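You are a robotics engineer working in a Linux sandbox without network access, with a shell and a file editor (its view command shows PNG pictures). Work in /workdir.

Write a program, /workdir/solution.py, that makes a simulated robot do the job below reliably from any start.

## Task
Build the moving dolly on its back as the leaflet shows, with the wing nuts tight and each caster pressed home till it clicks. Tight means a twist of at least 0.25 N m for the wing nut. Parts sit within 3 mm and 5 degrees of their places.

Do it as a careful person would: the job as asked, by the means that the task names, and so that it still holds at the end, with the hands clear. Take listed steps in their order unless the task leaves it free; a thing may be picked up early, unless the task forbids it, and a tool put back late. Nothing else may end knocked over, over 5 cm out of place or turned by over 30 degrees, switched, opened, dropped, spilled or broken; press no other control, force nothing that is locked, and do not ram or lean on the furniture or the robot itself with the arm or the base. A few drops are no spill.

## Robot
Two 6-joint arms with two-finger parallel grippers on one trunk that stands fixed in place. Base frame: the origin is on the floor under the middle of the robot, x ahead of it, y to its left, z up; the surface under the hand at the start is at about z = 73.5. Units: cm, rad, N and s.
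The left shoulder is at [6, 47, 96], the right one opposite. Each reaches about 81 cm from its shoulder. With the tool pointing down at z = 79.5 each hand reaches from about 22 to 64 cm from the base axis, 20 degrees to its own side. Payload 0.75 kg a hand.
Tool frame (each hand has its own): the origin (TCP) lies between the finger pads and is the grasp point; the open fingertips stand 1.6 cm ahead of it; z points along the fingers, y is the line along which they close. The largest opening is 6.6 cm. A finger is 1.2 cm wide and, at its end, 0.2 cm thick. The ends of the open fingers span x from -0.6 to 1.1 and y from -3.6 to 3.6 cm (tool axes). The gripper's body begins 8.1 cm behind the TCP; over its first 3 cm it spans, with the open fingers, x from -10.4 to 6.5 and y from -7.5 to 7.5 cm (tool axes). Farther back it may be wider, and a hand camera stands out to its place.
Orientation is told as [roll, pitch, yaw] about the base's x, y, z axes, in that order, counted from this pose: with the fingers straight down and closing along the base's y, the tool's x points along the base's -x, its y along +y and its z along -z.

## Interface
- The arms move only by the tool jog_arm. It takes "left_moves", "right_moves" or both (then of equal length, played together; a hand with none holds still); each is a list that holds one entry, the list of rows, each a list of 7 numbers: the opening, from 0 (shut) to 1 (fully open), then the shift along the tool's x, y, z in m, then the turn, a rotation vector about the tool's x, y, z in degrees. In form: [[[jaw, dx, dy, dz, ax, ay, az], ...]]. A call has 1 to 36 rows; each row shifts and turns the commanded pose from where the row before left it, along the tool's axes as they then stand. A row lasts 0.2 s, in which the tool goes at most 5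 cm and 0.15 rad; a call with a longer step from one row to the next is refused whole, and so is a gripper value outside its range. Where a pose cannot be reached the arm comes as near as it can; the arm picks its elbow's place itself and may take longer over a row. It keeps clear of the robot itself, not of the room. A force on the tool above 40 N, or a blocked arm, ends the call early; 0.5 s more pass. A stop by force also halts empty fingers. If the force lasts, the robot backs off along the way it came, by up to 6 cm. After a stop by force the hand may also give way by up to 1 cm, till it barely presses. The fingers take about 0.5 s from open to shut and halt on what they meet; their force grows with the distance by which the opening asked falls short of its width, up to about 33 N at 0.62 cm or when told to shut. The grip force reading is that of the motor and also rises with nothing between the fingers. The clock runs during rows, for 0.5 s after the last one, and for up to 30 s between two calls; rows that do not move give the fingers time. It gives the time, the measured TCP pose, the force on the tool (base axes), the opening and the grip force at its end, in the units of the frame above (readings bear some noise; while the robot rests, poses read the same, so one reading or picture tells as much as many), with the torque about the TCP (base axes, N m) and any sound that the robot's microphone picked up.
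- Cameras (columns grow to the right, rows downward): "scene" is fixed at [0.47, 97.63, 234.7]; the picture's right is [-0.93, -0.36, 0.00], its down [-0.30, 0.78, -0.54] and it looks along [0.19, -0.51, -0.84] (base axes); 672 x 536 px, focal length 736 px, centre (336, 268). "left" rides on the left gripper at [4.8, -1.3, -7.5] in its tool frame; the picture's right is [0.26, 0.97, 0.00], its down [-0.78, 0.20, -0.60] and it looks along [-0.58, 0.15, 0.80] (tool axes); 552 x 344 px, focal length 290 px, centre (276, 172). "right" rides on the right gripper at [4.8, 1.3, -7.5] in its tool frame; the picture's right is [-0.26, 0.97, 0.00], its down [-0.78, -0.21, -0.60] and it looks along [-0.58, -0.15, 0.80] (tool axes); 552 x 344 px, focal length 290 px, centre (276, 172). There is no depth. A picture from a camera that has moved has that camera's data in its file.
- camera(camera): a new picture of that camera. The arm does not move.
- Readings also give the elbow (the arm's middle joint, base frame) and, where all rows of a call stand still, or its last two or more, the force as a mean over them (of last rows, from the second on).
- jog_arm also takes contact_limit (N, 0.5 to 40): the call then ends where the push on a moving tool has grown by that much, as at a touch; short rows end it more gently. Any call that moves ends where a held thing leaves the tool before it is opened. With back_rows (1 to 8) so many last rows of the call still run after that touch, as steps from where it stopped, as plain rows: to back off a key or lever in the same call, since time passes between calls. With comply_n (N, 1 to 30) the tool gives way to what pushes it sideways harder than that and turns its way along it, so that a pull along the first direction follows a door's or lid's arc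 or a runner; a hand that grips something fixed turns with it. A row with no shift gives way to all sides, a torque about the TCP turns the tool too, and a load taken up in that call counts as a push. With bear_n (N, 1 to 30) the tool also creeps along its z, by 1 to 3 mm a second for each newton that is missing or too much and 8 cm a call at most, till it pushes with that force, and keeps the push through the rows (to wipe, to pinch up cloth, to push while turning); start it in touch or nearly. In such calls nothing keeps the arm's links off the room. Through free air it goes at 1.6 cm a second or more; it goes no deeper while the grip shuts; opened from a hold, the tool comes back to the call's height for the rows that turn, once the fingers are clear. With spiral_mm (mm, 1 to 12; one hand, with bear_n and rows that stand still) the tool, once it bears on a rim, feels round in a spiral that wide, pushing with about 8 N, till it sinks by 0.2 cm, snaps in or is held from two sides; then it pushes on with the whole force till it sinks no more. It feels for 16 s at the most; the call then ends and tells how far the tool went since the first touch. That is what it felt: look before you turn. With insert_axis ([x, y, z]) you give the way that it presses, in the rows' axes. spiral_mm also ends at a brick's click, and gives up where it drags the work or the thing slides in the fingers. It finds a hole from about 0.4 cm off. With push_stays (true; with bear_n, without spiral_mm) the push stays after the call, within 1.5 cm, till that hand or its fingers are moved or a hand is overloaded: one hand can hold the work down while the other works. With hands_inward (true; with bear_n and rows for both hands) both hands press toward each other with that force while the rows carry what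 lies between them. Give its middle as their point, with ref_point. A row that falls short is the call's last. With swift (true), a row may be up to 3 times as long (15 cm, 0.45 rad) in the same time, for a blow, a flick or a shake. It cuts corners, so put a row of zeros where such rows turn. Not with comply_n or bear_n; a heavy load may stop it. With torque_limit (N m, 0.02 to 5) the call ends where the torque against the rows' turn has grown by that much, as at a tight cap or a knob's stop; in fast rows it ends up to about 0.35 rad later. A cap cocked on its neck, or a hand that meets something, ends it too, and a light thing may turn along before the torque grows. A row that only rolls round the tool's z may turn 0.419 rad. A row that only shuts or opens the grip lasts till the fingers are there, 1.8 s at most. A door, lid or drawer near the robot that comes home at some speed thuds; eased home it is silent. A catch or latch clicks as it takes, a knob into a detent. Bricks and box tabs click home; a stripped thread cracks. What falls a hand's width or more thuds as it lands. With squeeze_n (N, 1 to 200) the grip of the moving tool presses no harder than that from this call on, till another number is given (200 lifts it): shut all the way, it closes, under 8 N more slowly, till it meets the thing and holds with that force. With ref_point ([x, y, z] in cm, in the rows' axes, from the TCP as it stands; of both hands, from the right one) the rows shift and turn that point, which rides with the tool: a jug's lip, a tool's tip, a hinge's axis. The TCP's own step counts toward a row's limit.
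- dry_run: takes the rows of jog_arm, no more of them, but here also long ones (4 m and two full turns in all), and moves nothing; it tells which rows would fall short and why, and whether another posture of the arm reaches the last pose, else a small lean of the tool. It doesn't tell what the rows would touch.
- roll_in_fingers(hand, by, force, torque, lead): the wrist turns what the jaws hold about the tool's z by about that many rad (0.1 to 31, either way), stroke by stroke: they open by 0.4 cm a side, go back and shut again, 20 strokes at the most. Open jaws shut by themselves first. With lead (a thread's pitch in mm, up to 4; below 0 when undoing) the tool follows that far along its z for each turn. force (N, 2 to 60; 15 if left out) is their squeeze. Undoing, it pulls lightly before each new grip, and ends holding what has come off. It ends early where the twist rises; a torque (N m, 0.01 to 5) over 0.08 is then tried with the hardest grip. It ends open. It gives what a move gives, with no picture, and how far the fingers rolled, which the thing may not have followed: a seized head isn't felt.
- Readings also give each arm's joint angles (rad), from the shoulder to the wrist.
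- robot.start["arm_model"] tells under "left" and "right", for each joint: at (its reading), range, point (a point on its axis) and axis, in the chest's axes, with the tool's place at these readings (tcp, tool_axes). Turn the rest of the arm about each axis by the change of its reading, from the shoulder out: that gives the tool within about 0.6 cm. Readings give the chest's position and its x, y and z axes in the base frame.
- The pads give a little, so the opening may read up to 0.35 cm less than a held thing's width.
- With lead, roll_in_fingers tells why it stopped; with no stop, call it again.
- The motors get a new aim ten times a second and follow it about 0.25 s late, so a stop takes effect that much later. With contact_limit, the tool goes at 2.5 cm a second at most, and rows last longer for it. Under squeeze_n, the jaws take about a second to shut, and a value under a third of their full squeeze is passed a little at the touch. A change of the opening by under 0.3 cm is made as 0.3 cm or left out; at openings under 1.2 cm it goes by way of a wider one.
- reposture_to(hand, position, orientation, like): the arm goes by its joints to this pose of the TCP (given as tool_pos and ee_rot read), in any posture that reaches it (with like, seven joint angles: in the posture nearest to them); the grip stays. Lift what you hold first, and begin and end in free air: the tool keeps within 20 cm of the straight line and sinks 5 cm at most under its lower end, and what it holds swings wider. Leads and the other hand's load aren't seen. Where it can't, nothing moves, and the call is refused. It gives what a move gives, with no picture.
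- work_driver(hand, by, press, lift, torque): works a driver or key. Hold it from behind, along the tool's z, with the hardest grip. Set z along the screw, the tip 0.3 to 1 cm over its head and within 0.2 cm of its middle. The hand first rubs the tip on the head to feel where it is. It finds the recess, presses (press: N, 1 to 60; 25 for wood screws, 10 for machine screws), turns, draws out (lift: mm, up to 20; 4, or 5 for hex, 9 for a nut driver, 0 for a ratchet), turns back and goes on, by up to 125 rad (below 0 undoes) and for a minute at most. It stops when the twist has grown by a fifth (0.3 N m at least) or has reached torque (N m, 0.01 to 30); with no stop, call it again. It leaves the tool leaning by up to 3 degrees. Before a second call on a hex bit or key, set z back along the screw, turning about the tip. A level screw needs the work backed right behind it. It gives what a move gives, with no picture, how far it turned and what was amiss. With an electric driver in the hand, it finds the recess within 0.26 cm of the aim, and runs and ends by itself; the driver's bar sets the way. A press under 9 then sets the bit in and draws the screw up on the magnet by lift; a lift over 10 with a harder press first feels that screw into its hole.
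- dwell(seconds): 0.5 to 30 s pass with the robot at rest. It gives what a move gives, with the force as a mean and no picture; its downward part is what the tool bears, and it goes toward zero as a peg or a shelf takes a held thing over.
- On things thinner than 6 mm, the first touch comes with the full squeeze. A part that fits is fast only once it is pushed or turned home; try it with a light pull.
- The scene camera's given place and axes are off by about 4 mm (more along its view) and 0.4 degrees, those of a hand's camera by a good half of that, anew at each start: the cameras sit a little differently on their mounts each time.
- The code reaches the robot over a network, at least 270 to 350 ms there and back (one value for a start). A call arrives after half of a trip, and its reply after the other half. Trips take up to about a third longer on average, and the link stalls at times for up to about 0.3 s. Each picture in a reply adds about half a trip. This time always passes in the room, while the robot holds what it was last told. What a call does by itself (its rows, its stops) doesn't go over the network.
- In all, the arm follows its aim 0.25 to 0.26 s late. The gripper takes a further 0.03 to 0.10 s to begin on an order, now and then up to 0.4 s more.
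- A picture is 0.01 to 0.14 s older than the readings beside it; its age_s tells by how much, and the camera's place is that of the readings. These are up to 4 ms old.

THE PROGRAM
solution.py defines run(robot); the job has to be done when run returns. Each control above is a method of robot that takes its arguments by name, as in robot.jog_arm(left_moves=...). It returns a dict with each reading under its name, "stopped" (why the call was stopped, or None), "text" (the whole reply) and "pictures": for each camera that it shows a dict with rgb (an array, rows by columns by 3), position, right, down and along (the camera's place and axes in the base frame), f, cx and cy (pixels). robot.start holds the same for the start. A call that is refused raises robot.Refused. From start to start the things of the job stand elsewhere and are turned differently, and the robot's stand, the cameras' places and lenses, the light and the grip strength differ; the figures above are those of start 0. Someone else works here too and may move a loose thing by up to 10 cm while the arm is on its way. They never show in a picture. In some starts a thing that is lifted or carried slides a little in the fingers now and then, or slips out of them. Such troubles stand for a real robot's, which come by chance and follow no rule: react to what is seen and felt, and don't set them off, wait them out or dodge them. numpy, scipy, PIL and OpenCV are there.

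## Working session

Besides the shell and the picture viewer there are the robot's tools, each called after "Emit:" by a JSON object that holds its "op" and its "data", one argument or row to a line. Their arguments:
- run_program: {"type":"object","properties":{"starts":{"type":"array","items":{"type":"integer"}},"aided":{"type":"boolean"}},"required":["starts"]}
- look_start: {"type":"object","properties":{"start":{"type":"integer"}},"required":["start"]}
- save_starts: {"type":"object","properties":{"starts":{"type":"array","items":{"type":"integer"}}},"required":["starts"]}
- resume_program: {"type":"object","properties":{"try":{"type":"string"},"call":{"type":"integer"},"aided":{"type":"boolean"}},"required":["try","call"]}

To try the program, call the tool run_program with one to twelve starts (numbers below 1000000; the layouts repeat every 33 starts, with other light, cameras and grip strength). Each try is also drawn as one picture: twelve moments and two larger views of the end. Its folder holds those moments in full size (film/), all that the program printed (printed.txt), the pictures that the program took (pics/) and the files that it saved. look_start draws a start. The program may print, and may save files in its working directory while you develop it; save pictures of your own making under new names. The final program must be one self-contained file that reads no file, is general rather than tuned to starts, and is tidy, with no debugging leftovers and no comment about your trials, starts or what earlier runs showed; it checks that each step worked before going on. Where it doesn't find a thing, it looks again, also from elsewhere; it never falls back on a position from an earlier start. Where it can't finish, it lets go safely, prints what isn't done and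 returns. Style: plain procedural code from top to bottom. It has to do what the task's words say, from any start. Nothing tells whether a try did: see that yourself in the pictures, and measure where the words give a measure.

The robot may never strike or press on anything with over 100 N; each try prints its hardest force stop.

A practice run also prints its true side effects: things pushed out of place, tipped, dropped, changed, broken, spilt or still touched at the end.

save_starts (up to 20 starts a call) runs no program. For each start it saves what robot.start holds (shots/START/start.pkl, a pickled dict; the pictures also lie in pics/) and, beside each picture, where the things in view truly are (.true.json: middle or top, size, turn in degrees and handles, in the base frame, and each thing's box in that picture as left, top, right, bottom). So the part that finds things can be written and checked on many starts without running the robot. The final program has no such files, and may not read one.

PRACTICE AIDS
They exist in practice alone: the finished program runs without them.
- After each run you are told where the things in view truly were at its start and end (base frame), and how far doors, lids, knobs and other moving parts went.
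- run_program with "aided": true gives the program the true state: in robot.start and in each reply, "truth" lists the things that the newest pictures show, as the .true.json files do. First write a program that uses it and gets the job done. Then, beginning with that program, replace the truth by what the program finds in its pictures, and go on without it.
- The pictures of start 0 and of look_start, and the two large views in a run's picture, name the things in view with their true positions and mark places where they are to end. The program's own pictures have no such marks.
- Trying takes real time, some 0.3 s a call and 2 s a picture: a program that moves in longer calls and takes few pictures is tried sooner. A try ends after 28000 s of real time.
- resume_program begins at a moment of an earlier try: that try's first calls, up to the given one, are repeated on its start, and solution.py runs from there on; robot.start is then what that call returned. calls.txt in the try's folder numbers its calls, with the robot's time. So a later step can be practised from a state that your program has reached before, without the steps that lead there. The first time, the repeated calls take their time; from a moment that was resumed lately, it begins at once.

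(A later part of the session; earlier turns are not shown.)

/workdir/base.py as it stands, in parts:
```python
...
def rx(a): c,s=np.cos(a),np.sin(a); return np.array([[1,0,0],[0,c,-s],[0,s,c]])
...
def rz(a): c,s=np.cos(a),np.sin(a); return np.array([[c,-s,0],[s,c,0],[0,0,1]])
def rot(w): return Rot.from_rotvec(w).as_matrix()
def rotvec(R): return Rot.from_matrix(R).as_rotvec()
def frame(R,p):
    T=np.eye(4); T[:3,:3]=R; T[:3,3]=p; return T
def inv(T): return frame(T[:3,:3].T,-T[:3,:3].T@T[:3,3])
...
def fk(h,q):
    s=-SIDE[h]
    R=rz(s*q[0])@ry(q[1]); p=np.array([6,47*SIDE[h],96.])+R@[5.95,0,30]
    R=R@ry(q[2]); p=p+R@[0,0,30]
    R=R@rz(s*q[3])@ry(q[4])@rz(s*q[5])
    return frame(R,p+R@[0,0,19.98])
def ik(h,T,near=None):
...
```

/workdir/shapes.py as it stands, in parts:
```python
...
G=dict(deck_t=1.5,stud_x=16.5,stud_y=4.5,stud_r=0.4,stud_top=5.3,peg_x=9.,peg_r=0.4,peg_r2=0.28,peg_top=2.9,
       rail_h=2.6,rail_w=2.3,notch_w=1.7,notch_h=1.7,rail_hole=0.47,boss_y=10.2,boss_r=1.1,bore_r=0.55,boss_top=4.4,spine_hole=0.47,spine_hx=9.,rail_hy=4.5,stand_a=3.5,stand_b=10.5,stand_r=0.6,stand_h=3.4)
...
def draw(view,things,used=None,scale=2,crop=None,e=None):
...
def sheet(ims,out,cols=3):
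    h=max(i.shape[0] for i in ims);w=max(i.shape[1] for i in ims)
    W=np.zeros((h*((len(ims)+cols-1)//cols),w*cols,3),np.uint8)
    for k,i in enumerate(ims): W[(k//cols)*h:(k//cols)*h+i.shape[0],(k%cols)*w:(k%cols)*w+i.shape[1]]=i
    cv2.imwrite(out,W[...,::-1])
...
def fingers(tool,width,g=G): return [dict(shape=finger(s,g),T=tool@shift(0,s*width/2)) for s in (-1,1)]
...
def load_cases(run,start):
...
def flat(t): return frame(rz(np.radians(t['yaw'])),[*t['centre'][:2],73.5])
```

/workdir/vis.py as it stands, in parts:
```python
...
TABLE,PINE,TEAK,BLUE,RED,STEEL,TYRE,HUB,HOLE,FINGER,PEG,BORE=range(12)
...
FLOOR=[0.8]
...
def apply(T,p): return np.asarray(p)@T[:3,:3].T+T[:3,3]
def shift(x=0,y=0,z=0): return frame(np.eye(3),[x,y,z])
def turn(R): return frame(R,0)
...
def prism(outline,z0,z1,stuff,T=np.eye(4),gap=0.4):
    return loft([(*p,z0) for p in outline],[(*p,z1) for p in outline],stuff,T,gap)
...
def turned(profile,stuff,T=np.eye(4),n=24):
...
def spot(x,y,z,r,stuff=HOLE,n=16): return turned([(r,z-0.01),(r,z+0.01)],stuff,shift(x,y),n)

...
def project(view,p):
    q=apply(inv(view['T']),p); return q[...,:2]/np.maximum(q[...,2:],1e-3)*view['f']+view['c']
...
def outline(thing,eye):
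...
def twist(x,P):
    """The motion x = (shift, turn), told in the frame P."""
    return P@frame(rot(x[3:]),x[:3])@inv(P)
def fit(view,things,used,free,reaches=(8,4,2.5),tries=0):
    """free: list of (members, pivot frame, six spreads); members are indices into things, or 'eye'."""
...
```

View /workdir/v/m.png

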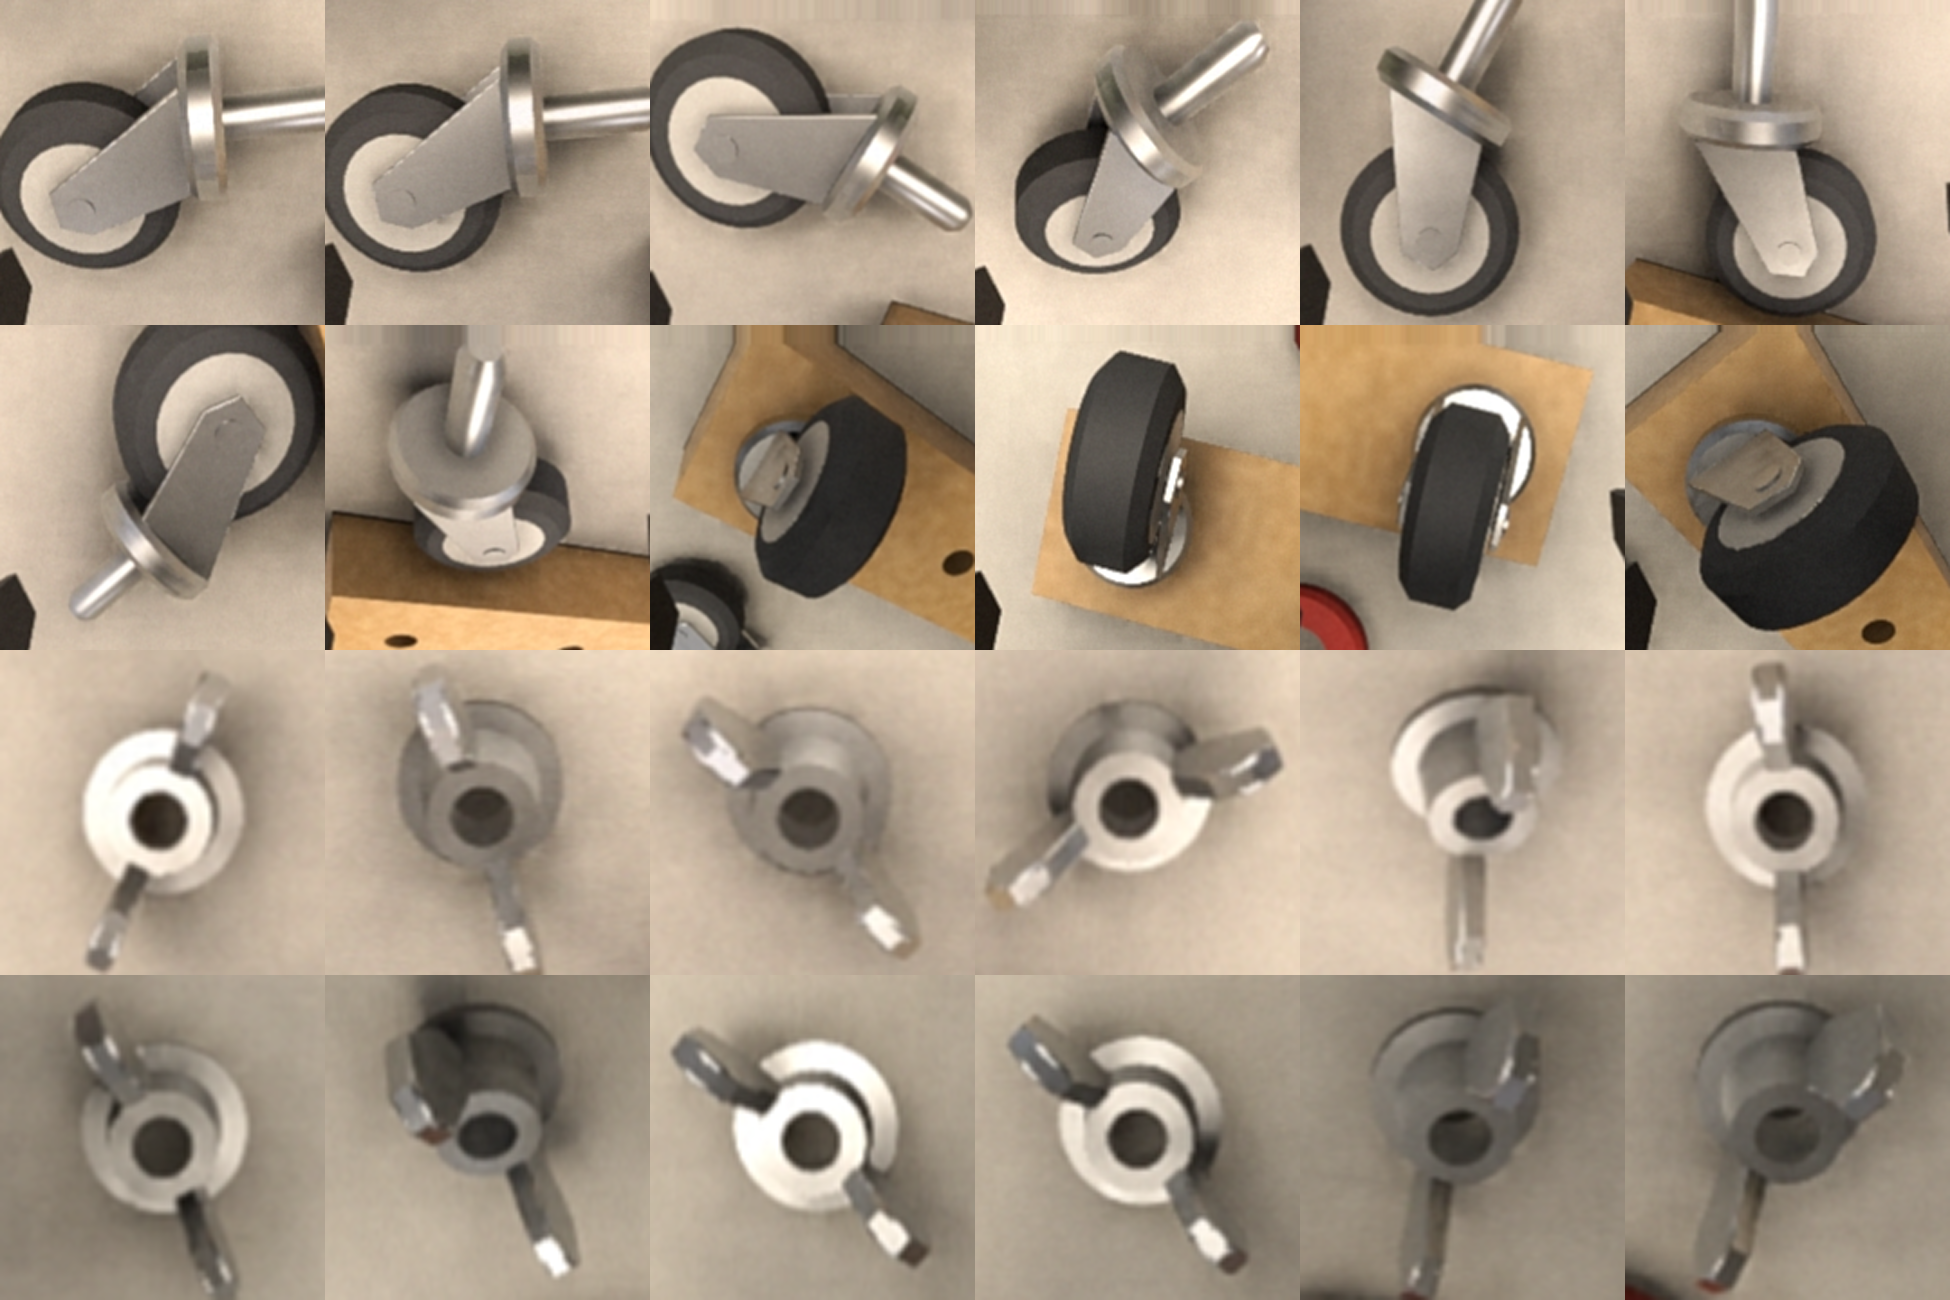

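```bash
cd /workdir && cat >> shapes.py <<'E'
G.update(c_sr=0.48,c_sl=2.7,c_tr=0.3,c_tl=0.3,c_pr=1.8,c_ph=0.8,c_pc=0.12,c_wx=1.45,c_wz=3.6,c_wr=2.5,c_ww=0.9,c_tw=0.55,c_wr2=2.15,c_hr=1.55,c_fy=1.2,
  c_f0=-1.4,c_f1=1.4,c_f2x=2.15,c_f2z=3.6,c_f3x=1.8,c_f3z=4.3,c_f4x=1.0,c_f4z=4.2,
  n_fr=1.15,n_fh=0.15,n_r0=0.8,n_r1=0.7,n_h=1.4,n_hole=0.38,n_t=0.15,n_0z=0.3,n_1x=1.7,n_1z=1.0,n_2x=2.1,n_2z=1.9,n_3x=1.8,n_3z=2.45,n_4x=1.3,n_4z=2.35,
  r_r=2.65,r_r2=2.5,r_c=0.15,r_h=1.4,r_in=1.15)
UP=turn(rx(np.pi/2))
def caster(g=G):
    s=turned([(g['c_tr'],-g['c_sl']),(g['c_sr'],g['c_tl']-g['c_sl']),(g['c_sr'],0)],STEEL,n=12)
    s+=turned([(g['c_pr']-g['c_pc'],0),(g['c_pr'],g['c_pc']),(g['c_pr'],g['c_ph']-g['c_pc']),(g['c_pr']-g['c_pc'],g['c_ph'])],STEEL)
    W=shift(g['c_wx'],0,g['c_wz'])@UP
    s+=turned([(g['c_wr2'],-g['c_ww']),(g['c_wr'],-g['c_tw']),(g['c_wr'],g['c_tw']),(g['c_wr2'],g['c_ww'])],TYRE,W,40)
    s+=turned([(g['c_hr'],-g['c_ww']-0.02),(g['c_hr'],g['c_ww']+0.02)],HUB,W,32)
    fork=[(g['c_f0'],g['c_ph']),(g['c_f1'],g['c_ph']),(g['c_f2x'],g['c_f2z']),(g['c_f3x'],g['c_f3z']),(g['c_f4x'],g['c_f4z'])]
    for a in (-1,1): s+=prism(fork,a*(g['c_fy']-0.18),a*g['c_fy'],STEEL,UP,0.3)
    return s
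def nut(g=G):
    s=turned([(g['n_fr'],0),(g['n_fr'],g['n_fh'])],STEEL)+turned([(g['n_r0'],g['n_fh']),(g['n_r1'],g['n_h'])],STEEL,n=20)+spot(0,0,g['n_h'],g['n_hole'])
    wing=np.array([(0.7,g['n_0z']),(g['n_1x'],g['n_1z']),(g['n_2x'],g['n_2z']),(g['n_3x'],g['n_3z']),(g['n_4x'],g['n_4z']),(0.65,g['n_h'])])
    for a in (-1,1): s+=prism(wing*[a,1],-g['n_t'],g['n_t'],STEEL,UP,0.25)
    return s
def ring(g=G):
    return turned([(g['r_r2'],0),(g['r_r'],g['r_c']),(g['r_r'],g['r_h']-g['r_c']),(g['r_r2'],g['r_h'])],RED,n=40)+spot(0,0,g['r_h'],g['r_in'],BORE,24)
def armfit(cs,h):
    from scipy.optimize import least_squares
    for c in cs:
        c['qr']=ik(h,c['read'],c['q'])
        C=c['e']['cov'][:6,:6]+np.diag([.02]*3+[.001]*3)**2; c['W']=np.linalg.cholesky(np.linalg.inv(C)).T
        c['true']=c['view']['T']@inv(c['mount'])
    sg=np.r_[[.005]*3,[.03]*3,[1]*3,[.004]*3,[.06]*3]
    model=lambda p,q:shift(*p[6:9])@fk(h,q+p[:6])@frame(rot(p[9:12]),p[12:15])
    def err(p,c):
        D=inv(model(p,c['qr']))@c['true']; return np.r_[D[:3,3],rotvec(D[:3,:3])]
    r=least_squares(lambda x:np.r_[np.concatenate([c['W']@err(x*sg,c) for c in cs]),x],np.zeros(15),loss='soft_l1')
    return lambda q:model(r.x*sg,q)
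E
cat > c8.py <<'E'
from shapes import *
import vis,sys
np.set_printoptions(precision=2,suppress=True,linewidth=190)
cal=pickle.load(open('c3.pkl','rb'))
groups=[]
for st in (2,22):
    true=armfit([c for c in cal if c['start']==st and c['h']=='right'],'right')
    cs,tr=load_cases('005',st)
    cs=[c for c in cs if c['h']=='right'][16:]
    k=0
    for name,m in (('stem caster',5),('wing nut',4),('bumper ring',2)):
        for _ in range(2):
            gp=cs[k:k+m]; k+=m
            tip=np.mean([apply(c['read'],[0,0,5.5]) for c in gp],0)
            t=min([t for t in tr if t['name']==name],key=lambda t:np.linalg.norm(np.array(t['centre'])-tip))
            for c in gp:
                c['tool']=true(ik('right',c['read'],c['q'])); c['view']['T']=c['tool']@c['mount']
            groups.append(dict(name=name,t=t,cs=gp))
MK={'stem caster':caster,'wing nut':nut,'bumper ring':ring}
for gp in groups:
    t=gp['t']; best=None
    if gp['name']=='stem caster':
        cands=[frame(rz(np.radians(t['yaw']))@rx(np.radians(s*t['tilt'])),t['centre'])@shift(-1.05,0,-1.7) for s in (1,-1)]
    else: cands=[flat(t)]
    for T in cands:
        sc=0
        for c in gp['cs']:
            th=[dict(shape=MK[gp['name']](),T=T.copy())]+fingers(c['tool'],6.6)
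            e=fit(c['view'],th,[0],[([0],T,[.2]*3+[.03]*3)],(12,5),300); sc+=e['match'][0] if e else 0
        if best is None or sc>best[0]: best=(sc,T)
    gp['T']=best[1]; print(t['name'],t['yaw'],t['tilt'],round(best[0]/len(gp['cs']),2),best[1][2,:3])
pickle.dump(groups,open('c8.pkl','wb'))
E
cat > c9.py <<'E'
from shapes import *
import vis,sys
np.set_printoptions(precision=2,suppress=True,linewidth=190)
MK={'stem caster':caster,'wing nut':nut,'bumper ring':ring}
ims=[]
for name,pre in (('stem caster','c_'),('wing nut','n_'),('bumper ring','r_')):
    groups=[g for g in pickle.load(open('c8.pkl','rb')) if g['name']==name]
    names=[k for k in G if k.startswith(pre)]; G0=dict(G)
    for fl,reach in [(4,10)]*4+[(2,6)]*5+[(1,3)]*5:
        vis.FLOOR[0]=fl
        sh=MK[name](); shs=[MK[name](dict(G,**{n:G[n]+1e-4})) for n in names]
        N=len(names)+6*len(groups); pr=np.r_[[1/.15**2]*len(names),np.tile([1,1,1,10,10,10] if pre=='c_' else [1,1,100,1e5,1e5,10],len(groups))]
        HH=np.diag(pr*1.); bb=np.zeros(N); bb[:len(names)]=[(G0[n]-G[n])/.15**2/3 for n in names]; gd=[]
        for gi,gp in enumerate(groups):
            for c in gp['cs']:
                v=dict(c['view']); th=[dict(shape=sh,T=gp['T'])]+fingers(c['tool'],6.6)
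                free=[(['eye'],v['T'],[.04]*3+[.001]*3)]
                e=fit(v,th,[0],free,(reach,))
                if e is None: continue
                c['e']=e; c['v']=v; eye=c['view']['T'][:3,3]
                X0=outline(th[0],eye)[0][e['ids']]
                B=np.zeros((len(X0),N))
                for j,s2 in enumerate(shs): B[:,j]=((outline(dict(T=gp['T'],shape=s2),eye)[0][e['ids']]-X0)*e['pull']).sum(1)/1e-4
                B[:,len(names)+6*gi:len(names)+6*gi+6]=np.c_[e['pull'],np.cross(e['X']-gp['T'][:3,3],e['pull'])]
                P=c['view']['T']; A=-np.c_[e['pull']@P[:3,:3],np.cross(e['X']-P[:3,3],e['pull'])@P[:3,:3]]*free[0][2]
                w=e['w']; Haa=(A.T*w)@A+np.eye(6); Hab=(A.T*w)@B; K=Hab.T@np.linalg.inv(Haa)
                HH+=(B.T*w)@B-K@Hab; bb+=(B.T*w)@e['miss']-K@((A.T*w)@e['miss']-e['moved']/free[0][2]); gd.append(e['match'][0])
        d=np.linalg.solve(HH,bb)
        for n,x in zip(names,d): G[n]+=x
        for gi,gp in enumerate(groups): gp['T']=twist(d[len(names)+6*gi:][:6],shift(*gp['T'][:3,3]))@gp['T']
    print(name,np.round(np.mean(gd),2),', '.join(f'{n}={G[n]:.2f}' for n in names))
    for gp in groups: print('  ',gp['T'][2],apply(inv(gp['T']),gp['t']['centre']),gp['t']['tilt'])
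    for gp in groups:
        for c in gp['cs'][:3 if pre=='c_' else 2 if pre=='n_' else 1]:
            th=[dict(shape=MK[name](),T=gp['T'])]+fingers(c['tool'],6.6)
            p=project(c['v'],np.array(gp['t']['centre'])); r=90 if pre=='c_' else 45 if pre=='n_' else 70
            x0,y0=int(max(p[0]-r,0)),int(max(p[1]-r,0))
            e=fit(c['v'],th,[0],[(['eye'],c['v']['T'],[.001]*3+[.0001]*3)],(3,))
            ims.append(draw(c['v'],th,[0],325/2/r,(x0,y0,x0+2*r,y0+2*r),e))
sheet(ims,'v/m.png',6)
E
python3 c8.py && python3 c9.py
```

```text
stem caster -13.0 94 0.43 [ 0.    1.   -0.07]
stem caster -169.0 98 0.55 [ 0.    0.99 -0.14]
wing nut 37.0 0 0.75 [0. 0. 1.]
wing nut -96.0 0 0.78 [0. 0. 1.]
bumper ring -107.0 0 0.8 [0. 0. 1.]
bumper ring -97.0 0 0.67 [0. 0. 1.]
stem caster 90.0 0 0.69 [0. 0. 1.]
stem caster -145.0 94 0.39 [ 0.    1.   -0.07]
wing nut -56.0 0 0.78 [0. 0. 1.]
wing nut -99.0 0 0.67 [0. 0. 1.]
bumper ring -67.0 0 0.84 [0. 0. 1.]
bumper ring 22.0 0 0.87 [0. 0. 1.]
stem caster 0.78 c_sr=0.28, c_sl=2.87, c_tr=0.22, c_tl=0.36, c_pr=1.77, c_ph=0.79, c_pc=0.04, c_wx=1.43, c_wz=3.60, c_wr=2.49, c_ww=0.95, c_tw=0.58, c_wr2=2.10, c_hr=1.62, c_fy=1.29, c_f0=-1.22, c_f1=1.38, c_f2x=2.21, c_f2z=3.51, c_f3x=1.90, c_f3z=4.31, c_f4x=0.92, c_f4z=4.28
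   [-0.18  0.98 -0.08 75.52] [ 0.78 -0.16  1.54] 94
   [-0.01  0.99 -0.15 75.59] [ 1.25 -0.15  1.55] 98
   [ 0.01  0.    1.   76.92] [1.11 0.06 1.67] 0
   [-0.19  0.98 -0.08 75.41] [1.04 0.02 1.71] 94
wing nut 0.86 n_fr=1.21, n_fh=0.20, n_r0=0.85, n_r1=0.76, n_h=1.19, n_hole=0.41, n_t=0.17, n_0z=0.15, n_1x=1.93, n_1z=0.97, n_2x=2.12, n_2z=2.07, n_3x=1.72, n_3z=2.51, n_4x=1.20, n_4z=2.30
   [ 0.   -0.    1.   73.47] [-0.01  0.17  1.23] 0
   [ 0.   -0.    1.   73.52] [-0.05 -0.11  1.18] 0
   [-0.   -0.    1.   73.49] [-0.09 -0.    1.21] 0
   [ 0.   -0.    1.   73.53] [-0.01 -0.02  1.17] 0
bumper ring 0.94 r_r=2.78, r_r2=2.78, r_c=0.01, r_h=0.82, r_in=1.17
   [ 0.01  0.    1.   73.77] [-0.16 -0.26  0.43] 0
   [ 0.    0.    1.   73.81] [-0.02 -0.18  0.39] 0
   [ 0.    0.    1.   73.73] [-0.11 -0.02  0.47] 0
   [-0.   -0.01  1.   73.71] [0.09 0.08 0.49] 0
```

View /workdir/v/m.png

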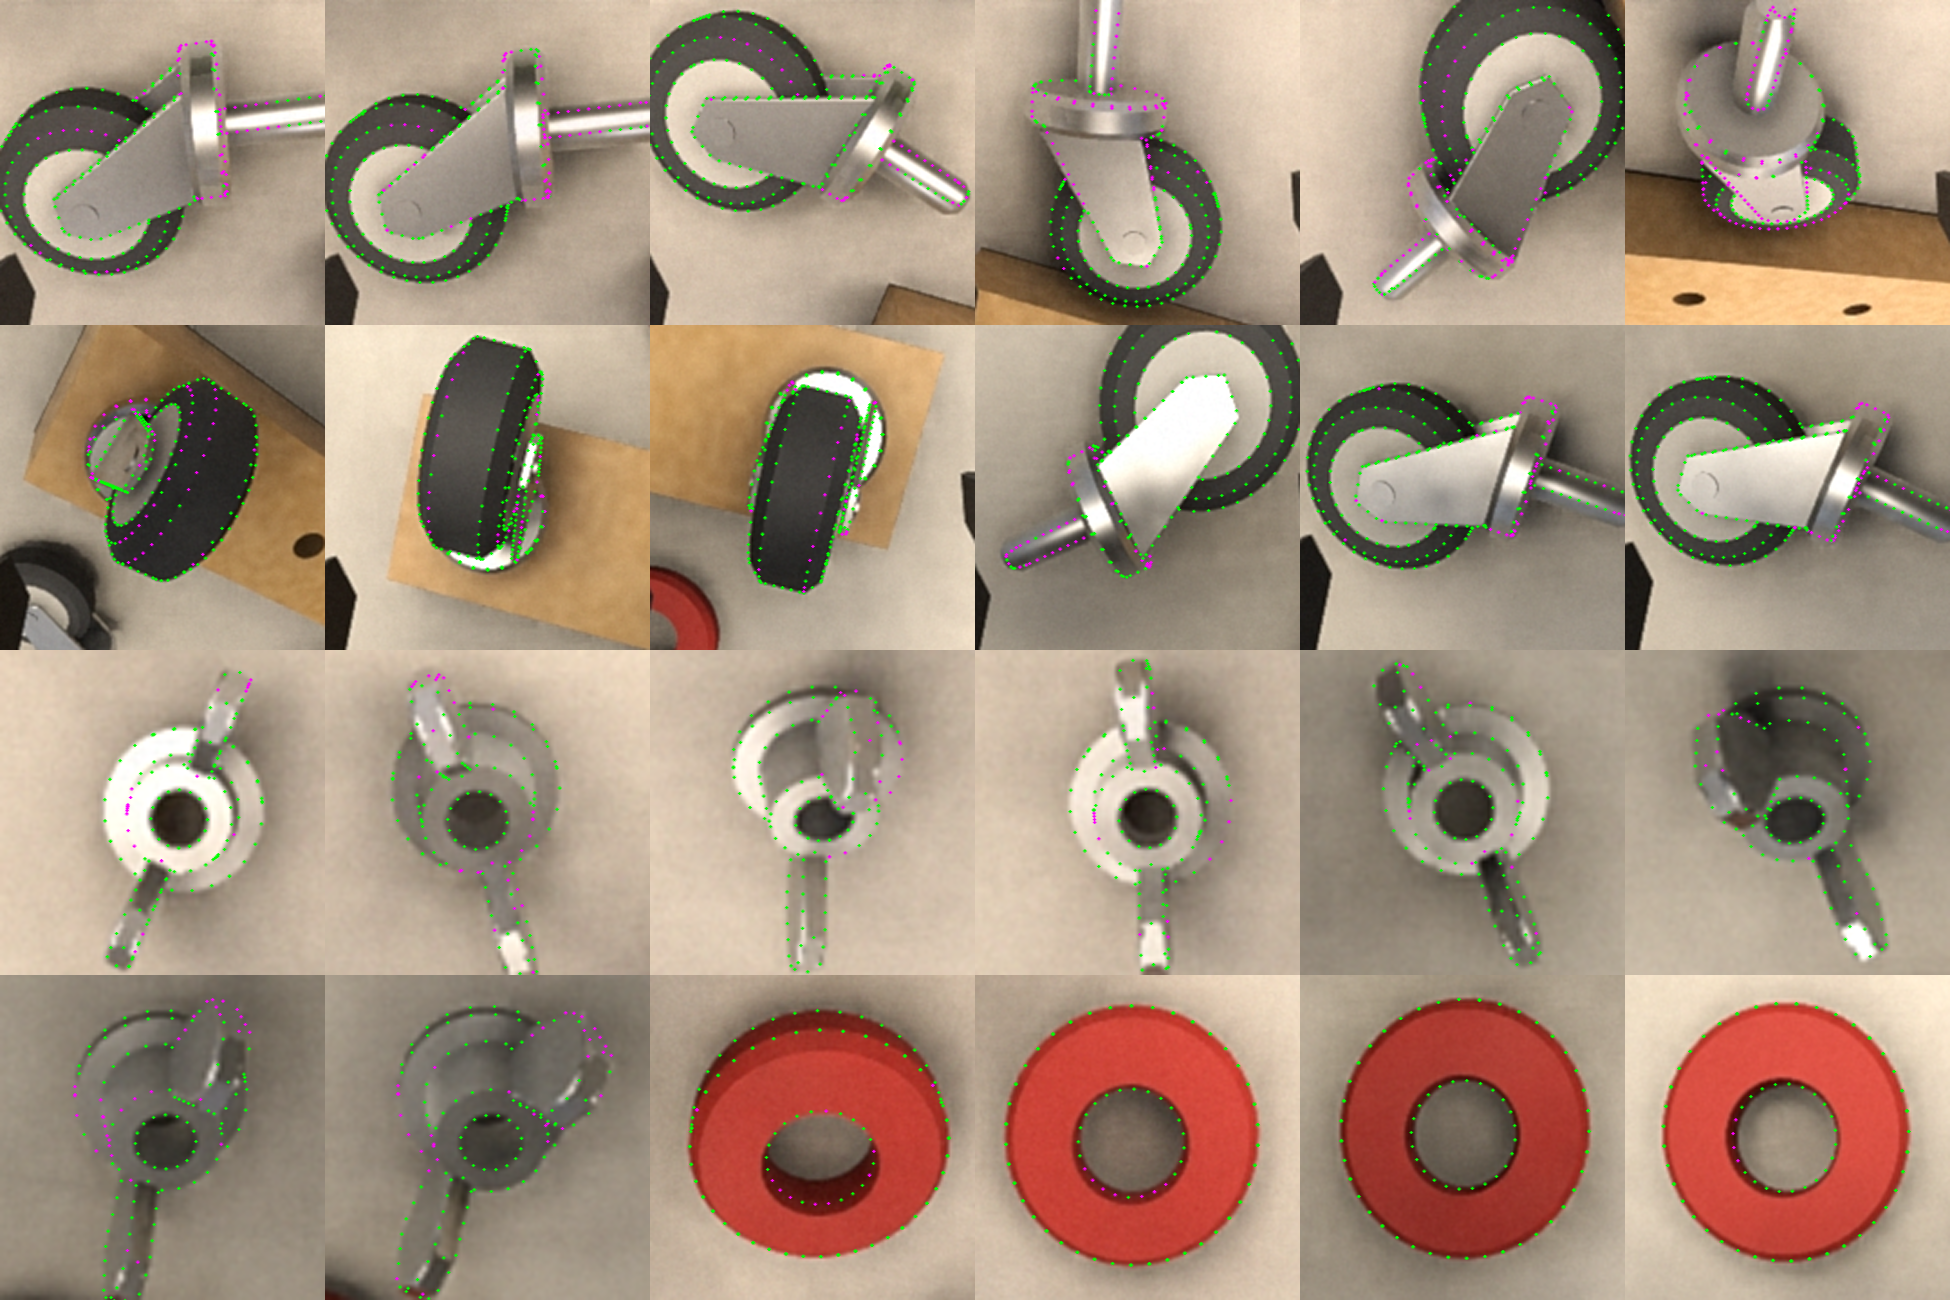

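```bash
cd /workdir && ls && wc -l *.py && cat base.py && cat vis.py
```

```text
base.py
c1.py
c1b.py
c2.pkl
c2.py
c3.pkl
c3.py
c4.py
c5.py
c6.py
c7.py
c8.pkl
c8.py
c9.py
ex2.py
ex3.py
kin.py
mont.py
pics
runs
shapes.py
shots
solution.py
start0
truth.py
v
vis.py
   51 base.py
   18 c1.py
   25 c1b.py
   18 c2.py
   18 c3.py
   23 c4.py
   15 c5.py
   29 c6.py
   11 c7.py
   32 c8.py
   40 c9.py
   46 ex2.py
   50 ex3.py
   17 kin.py
   14 mont.py
  133 shapes.py
  101 solution.py
    7 truth.py
  154 vis.py
  802 total
import numpy as np, pickle
from scipy.spatial.transform import Rotation as Rot
R0=np.diag([-1.,1,-1])
J=[0,1,3,4,5,6]
SIDE={'left':1,'right':-1}
LO=np.array([-3.05,-1.81,0.035,-3.05,-1.83,-3.05]); HI=np.array([3.05,1.22,3.10,3.05,2.19,3.05])
def rx(a): c,s=np.cos(a),np.sin(a); return np.array([[1,0,0],[0,c,-s],[0,s,c]])
def ry(a): c,s=np.cos(a),np.sin(a); return np.array([[c,0,s],[0,1,0],[-s,0,c]])
def rz(a): c,s=np.cos(a),np.sin(a); return np.array([[c,-s,0],[s,c,0],[0,0,1]])
def rot(w): return Rot.from_rotvec(w).as_matrix()
def rotvec(R): return Rot.from_matrix(R).as_rotvec()
def frame(R,p):
    T=np.eye(4); T[:3,:3]=R; T[:3,3]=p; return T
def inv(T): return frame(T[:3,:3].T,-T[:3,:3].T@T[:3,3])
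def rpy(r,p,y): return Rot.from_euler('xyz',[r,p,y],degrees=True).as_matrix()@R0
def pose(r,h): return frame(Rot.from_euler('xyz',r[h+'_ee_rot']).as_matrix()@R0,r[h+'_tool_pos'])
def fk(h,q):
    s=-SIDE[h]
    R=rz(s*q[0])@ry(q[1]); p=np.array([6,47*SIDE[h],96.])+R@[5.95,0,30]
    R=R@ry(q[2]); p=p+R@[0,0,30]
    R=R@rz(s*q[3])@ry(q[4])@rz(s*q[5])
    return frame(R,p+R@[0,0,19.98])
def ik(h,T,near=None):
    s=-SIDE[h]
    w=T[:3,3]-19.98*T[:3,2]-[6,47*SIDE[h],96.]
    a=np.arctan2(w[1],w[0]); r=np.hypot(w[0],w[1]); L=np.hypot(5.95,30); b=np.arctan2(5.95,30)
    c=(r*r+w[2]**2-L*L-900)/(60*L)
    if abs(c)>1: return None
    e=np.arccos(c)
    q1=np.arctan2(r,w[2])-np.arctan2(30*np.sin(e),L+30*np.cos(e))-b
    M=(rz(a)@ry(q1+e+b)).T@T[:3,:3]
    best=None
    for g in (1,):
        q=np.array([s*a,q1,e+b,s*np.arctan2(g*M[1,2],g*M[0,2]),g*np.arccos(np.clip(M[2,2],-1,1)),s*np.arctan2(g*M[2,1],-g*M[2,0])])
        if (q<LO).any() or (q>HI).any(): continue
        d=np.abs(q-near).sum() if near is not None else abs(q[3])
        if best is None or d<best[0]: best=(d,q)
    return None if best is None else best[1]
def rows_of(T0,Ts,jaw):
    rows=[]
    for T in Ts:
        D=inv(T0)@T; rows.append([jaw]+list(D[:3,3]/100)+list(np.degrees(rotvec(D[:3,:3])))); T0=T
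    return rows
def line(A,B,step=3.,turn=0.12):
    w=rotvec(A[:3,:3].T@B[:3,:3]); d=B[:3,3]-A[:3,3]
    n=int(max(np.linalg.norm(d)/step,np.linalg.norm(w)/turn))+1
    return [frame(A[:3,:3]@rot(w*k/n),A[:3,3]+d*k/n) for k in range(1,n+1)]
def jline(h,qa,qb,step=3.,turn=0.12):
    for n in range(1,200):
        Ts=[fk(h,qa+(qb-qa)*k/n) for k in range(n+1)]
        if all(np.linalg.norm(a[:3,3]-b[:3,3])<step and np.linalg.norm(rotvec(a[:3,:3].T@b[:3,:3]))<turn for a,b in zip(Ts,Ts[1:])): return Ts[1:]
import cv2
from scipy.spatial import ConvexHull
from base import *
TABLE,PINE,TEAK,BLUE,RED,STEEL,TYRE,HUB,HOLE,FINGER,PEG,BORE=range(12)
# log brightness, red over green, green over blue, against the table
TINT=np.array([[0,0,0],[-.15,.17,.38],[-.75,.38,.42],[-.5,-.5,-.5],[-.8,1.0,-.05],[-.25,-.03,-.05],[-1.1,-.05,-.08],[-.1,0,0],[-1.7,.3,.1],[-1.6,0,0],[-.5,.15,.25],[-.9,.6,-.05]])
OPPONENT=np.array([[.33,.34,.33],[2,-2,0],[0,2,-2.]])
FLOOR=[0.8]
def unit(v): return v/np.maximum(np.linalg.norm(v,axis=-1,keepdims=True),1e-9)
def apply(T,p): return np.asarray(p)@T[:3,:3].T+T[:3,3]
def shift(x=0,y=0,z=0): return frame(np.eye(3),[x,y,z])
def turn(R): return frame(R,0)
def solid(corners,stuff,points=np.zeros((0,3)),ways=np.zeros((0,3)),cone=None):
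    planes=ConvexHull(corners,qhull_options='Qt').equations
    planes=planes[np.unique(planes.round(4),axis=0,return_index=True)[1]]
    mid=(corners.min(0)+corners.max(0))/2
    return dict(corners=corners,planes=planes,stuff=stuff,mid=mid,size=np.linalg.norm(corners-mid,axis=1).max(),points=points,ways=ways,cone=cone)
def loft(lower,upper,stuff,T=np.eye(4),gap=0.4):
    lower,upper=apply(T,lower),apply(T,upper)
    pts,ways=[],[]
    for a,b in [*zip(lower,np.roll(lower,1,0)),*zip(upper,np.roll(upper,1,0)),*zip(lower,upper)]:
        n=max(1,round(np.linalg.norm(b-a)/gap+0.013))
        pts+=[a+(b-a)*(k+.5)/n for k in range(n)]; ways+=[unit(b-a)]*n
    return [solid(np.vstack([lower,upper]),stuff,np.array(pts),np.array(ways))]
def prism(outline,z0,z1,stuff,T=np.eye(4),gap=0.4):
    return loft([(*p,z0) for p in outline],[(*p,z1) for p in outline],stuff,T,gap)
def block(x0,x1,y0,y1,z0,z1,stuff,gap=0.5):
    return prism([(x0,y0),(x1,y0),(x1,y1),(x0,y1)],z0,z1,stuff,gap=gap)
def turned(profile,stuff,T=np.eye(4),n=24):
    a=np.arange(n)*2*np.pi/n
    out=np.c_[np.cos(a),np.sin(a),0*a]; way=np.c_[-np.sin(a),np.cos(a),0*a]@T[:3,:3].T
    solids=[]
    for k,((r0,z0),(r1,z1)) in enumerate(zip(profile,profile[1:])):
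        rims=apply(T,np.vstack([out*r0+[0,0,z0],out*r1+[0,0,z1]]))
        first=n if k or z1-z0<0.03 else 0
        solids.append(solid(rims,stuff,rims[first:],np.vstack([way,way])[first:],(T,r0,z0,r1,z1) if z1-z0>0.1 else None))
    return solids
def spot(x,y,z,r,stuff=HOLE,n=16): return turned([(r,z-0.01),(r,z+0.01)],stuff,shift(x,y),n)

def cast(eye,rays,things):
    depth=np.full(len(rays),1e4); stuff=np.full(len(rays),TABLE); face=np.zeros((len(rays),3)); owner=np.full(len(rays),-1)
    for k,t in enumerate(things):
        o=apply(inv(t['T']),eye); d=rays@t['T'][:3,:3]
        for s in t['shape']:
            m=s['mid']-o
            idx=np.flatnonzero(d@m>np.sqrt(m@m-s['size']**2)) if m@m>s['size']**2 else np.arange(len(d))
            if not len(idx): continue
            slope=d[idx]@s['planes'][:,:3].T; slope[slope==0]=1e-9
            at=-(s['planes'][:,:3]@o+s['planes'][:,3])/slope
            ins=np.where(slope<0,at,-1e9); j=ins.argmax(1); near=ins[np.arange(len(j)),j]
            hit=(near<np.where(slope>0,at,1e9).min(1))&(near>0)&(near<depth[idx])
            idx=idx[hit]; depth[idx]=near[hit]; stuff[idx]=s['stuff']; owner[idx]=k; face[idx]=s['planes'][j[hit],:3]@t['T'][:3,:3].T
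    return depth,stuff,face,owner
def project(view,p):
    q=apply(inv(view['T']),p); return q[...,:2]/np.maximum(q[...,2:],1e-3)*view['f']+view['c']
def rays_of(view,px):
    px=np.asarray(px,float)
    return unit(np.concatenate([(px-view['c'])/view['f'],np.ones(px.shape[:-1]+(1,))],-1))@view['T'][:3,:3].T
def outline(thing,eye):
    pts,ways=[],[]
    o=apply(inv(thing['T']),eye)
    for s in thing['shape']:
        pts.append(s['points']); ways.append(s['ways'])
        if s['cone']:
            T,r0,z0,r1,z1=s['cone']; e=apply(inv(T),o)
            half=np.arccos(np.clip((r0+(r1-r0)*(e[2]-z0)/(z1-z0))/np.hypot(e[0],e[1]),-1,1))
            n=max(1,round((z1-z0)/0.25+0.013)); k=(np.arange(n)[:,None]+.5)/n
            for a in np.arctan2(e[1],e[0])+np.array([half,-half]):
                lo,hi=apply(T,[[r0*np.cos(a),r0*np.sin(a),z0],[r1*np.cos(a),r1*np.sin(a),z1]])
                pts.append(lo+(hi-lo)*k); ways.append(np.tile(unit(hi-lo)*(0<half<np.pi),(n,1)))
    return apply(thing['T'],np.vstack(pts)),np.vstack(ways)@thing['T'][:3,:3].T
def make_view(pic):
    R=np.array([pic['right'],pic['down'],pic['along']]).T; u,_,v=np.linalg.svd(R)
    return dict(T=frame(u@v,pic['position']),f=pic['f'],c=np.array([pic['cx'],pic['cy']])-0.5,rgb=pic['rgb'],img=cv2.GaussianBlur(pic['rgb'].astype(np.float32),(0,0),0.6))
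def edges(view,things,used,reach):
    """The visible edge points of the things in used, each with how well the picture shows such an edge along its normal."""
    eye=view['T'][:3,3]; h,w=view['img'].shape[:2]
    parts=[outline(things[k],eye) for k in used]
    who=np.concatenate([np.full(len(p),k) for k,(p,_) in zip(used,parts)])
    X=np.vstack([p for p,_ in parts]); W=np.vstack([p for _,p in parts]); ids=np.arange(len(X))
    px=project(view,X); along=project(view,X+0.01*W)-px; z=(X-eye)@view['T'][:3,2]
    ok=(z>1)&(px>3).all(1)&(px<[w-4,h-4]).all(1)&(np.linalg.norm(along,axis=1)>1e-4)
    X,who,px,along,z,ids=X[ok],who[ok],px[ok],unit(along[ok]),z[ok],ids[ok]
    n=along@[[0,1],[-1,0]]; m=len(X)
    depth,stuff,face,owner=cast(eye,rays_of(view,np.vstack([px,px-1.1*n,px+1.1*n,px-4*n,px+4*n])),things)
    depth,stuff,face,owner=depth.reshape(5,m),stuff.reshape(5,m),face.reshape(5,m,3),owner.reshape(5,m)
    mine=np.array([things[k]['shape'][0]['stuff']==FINGER for k in who],bool)
    crease=((face[1]*face[2]).sum(1)<0.75)|(abs(depth[1]-depth[2])>0.6+z*0.02)
    ok=(depth[0]>np.linalg.norm(X-eye,axis=1)-0.12)&((stuff[1]!=stuff[2])|crease&~mine)&(mine|(stuff!=FINGER).all(0))&((owner[1]==who)|(owner[2]==who))
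    X,who,px,along,z,n,stuff,ids=X[ok],who[ok],px[ok],along[ok],z[ok],n[ok],stuff[:,ok],ids[ok]
    s=np.arange(-reach-1,reach+1.01,0.5)
    if not len(X): return None
    at=(px[:,None]+s[:,None]*n[:,None]).astype(np.float32)
    prof=sum(cv2.remap(view['img'],at+(k*along[:,None]).astype(np.float32),None,cv2.INTER_LINEAR,borderMode=cv2.BORDER_REPLICATE) for k in (-1,0,1))/3
    grad=((prof[:,2:]-prof[:,:-2])/(cv2.blur(prof,(13,1))[:,1:-1]+25))@OPPONENT.T
    step=(TINT[stuff[2]]-TINT[stuff[1]])*[1,2,2]
    shiny=(stuff[1]==STEEL)|(stuff[2]==STEEL)
    step[shiny&(abs(step[:,0])<0.7),0]=0
    step[(stuff[1]+stuff[2]==PINE),0]=0
    sure=np.linalg.norm(step,axis=1)>0.35
    score=np.where(sure[:,None],np.einsum('psc,pc->ps',grad,unit(step)),abs(grad[...,0]))
    score=np.maximum(score,0)
    weight=np.where(sure,1.0,0.35)
    ray=(px-view['c'])/view['f']
    pull=(np.c_[n,-(n*ray).sum(1)]*(view['f']/z)[:,None])@view['T'][:3,:3].T
    return dict(X=X,who=who,px=px,n=n,s=s[1:-1],score=score,weight=weight,pull=pull,ids=ids,stuff=stuff[1:3])
def peaks(e,at,width):
    """For each edge point the best ridge of the score near the offset at: its offset and its strength."""
    sc=e['score']; mid=sc[:,1:-1]; s=e['s'][1:-1]
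    top=(mid>=sc[:,:-2])&(mid>sc[:,2:])
    strength=mid/(mid+0.06)
    j=(top*np.sqrt(mid)*strength*np.exp(-0.5*((s-at[:,None])/width)**2)).argmax(1); i=np.arange(len(j))
    a,b,c=sc[i,j],sc[i,j+1],sc[i,j+2]
    return s[j]+0.25*(a-c)/np.minimum(a-2*b+c,-1e-9)*top[i,j],(strength*top)[i,j]
def twist(x,P):
    """The motion x = (shift, turn), told in the frame P."""
    return P@frame(rot(x[3:]),x[:3])@inv(P)
def fit(view,things,used,free,reaches=(8,4,2.5),tries=0):
    """free: list of (members, pivot frame, six spreads); members are indices into things, or 'eye'."""
    sigma=np.concatenate([f[2] for f in free]).astype(float)
    total=np.zeros(len(sigma)); rng=np.random.default_rng(0)
    for reach in reaches:
        e=edges(view,things,used,reach)
        if e is None or len(e['X'])<8: return None
        cols=[]
        for members,P,_ in free:
            on=np.isin(e['who'],[m for m in members if m!='eye']).astype(float)-('eye' in members)
            cols.append(on[:,None]*np.c_[e['pull']@P[:3,:3],np.cross(e['X']-P[:3,3],e['pull'])@P[:3,:3]])
        A=np.hstack(cols)*sigma; x=np.zeros(len(sigma)); width=reach/2
        if tries:
            soft=e['score']/(e['score']+0.12)*e['weight'][:,None]; spread=1.0; pool=x[None]
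            for blur in (reach/5,reach/8,reach/12,reach/20):
                field=cv2.GaussianBlur(cv2.dilate(soft,np.ones((1,2*int(blur)+1))),(0,1),max(blur,1.5))
                field[:,[0,-1]]=0
                cand=np.vstack([pool,pool[rng.integers(len(pool),size=tries)]+spread*rng.normal(size=(tries,len(x)))])
                j=np.clip(((cand@A.T-e['s'][0])*2+.5).astype(int),0,len(e['s'])-1)
                value=field[np.arange(len(A)),j].mean(1)-0.002*((cand+total)**2).sum(1)
                pool=cand[np.argsort(-value)[:20]]; spread*=0.4
            x=pool[0]; width=max(reach/8,1.5); tries=0
        for _ in range(6):
            at,strength=peaks(e,A@x,width)
            w=e['weight']*strength/(1+((at-A@x)/(0.6*width))**2)**2
            H=(A.T*w)@A/max(width,1)**2
            x=np.linalg.solve(H+np.eye(len(x)),(A.T*w)@at/max(width,1)**2-total)
            width=max(width*0.75,FLOOR[0])
        total+=x
        for k,(members,P,_) in enumerate(free):
            M=twist((x*sigma)[6*k:6*k+6],P)
            for m in members:
                t=view if m=='eye' else things[m]; t['T']=M@t['T']
    miss=at-A@x; good=(abs(miss)<1.2)*(strength>0.35)
    e.update(miss=miss,w=w,good=good,cov=np.linalg.inv(H+np.eye(len(x)))*np.outer(sigma,sigma),info=H/np.outer(sigma+1e-12,sigma+1e-12),moved=total*sigma,
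             match={k:(good*e['weight'])[e['who']==k].sum()/max(e['weight'][e['who']==k].sum(),1e-6) for k in used},count={k:int(good[e['who']==k].sum()) for k in used})
    return e
```

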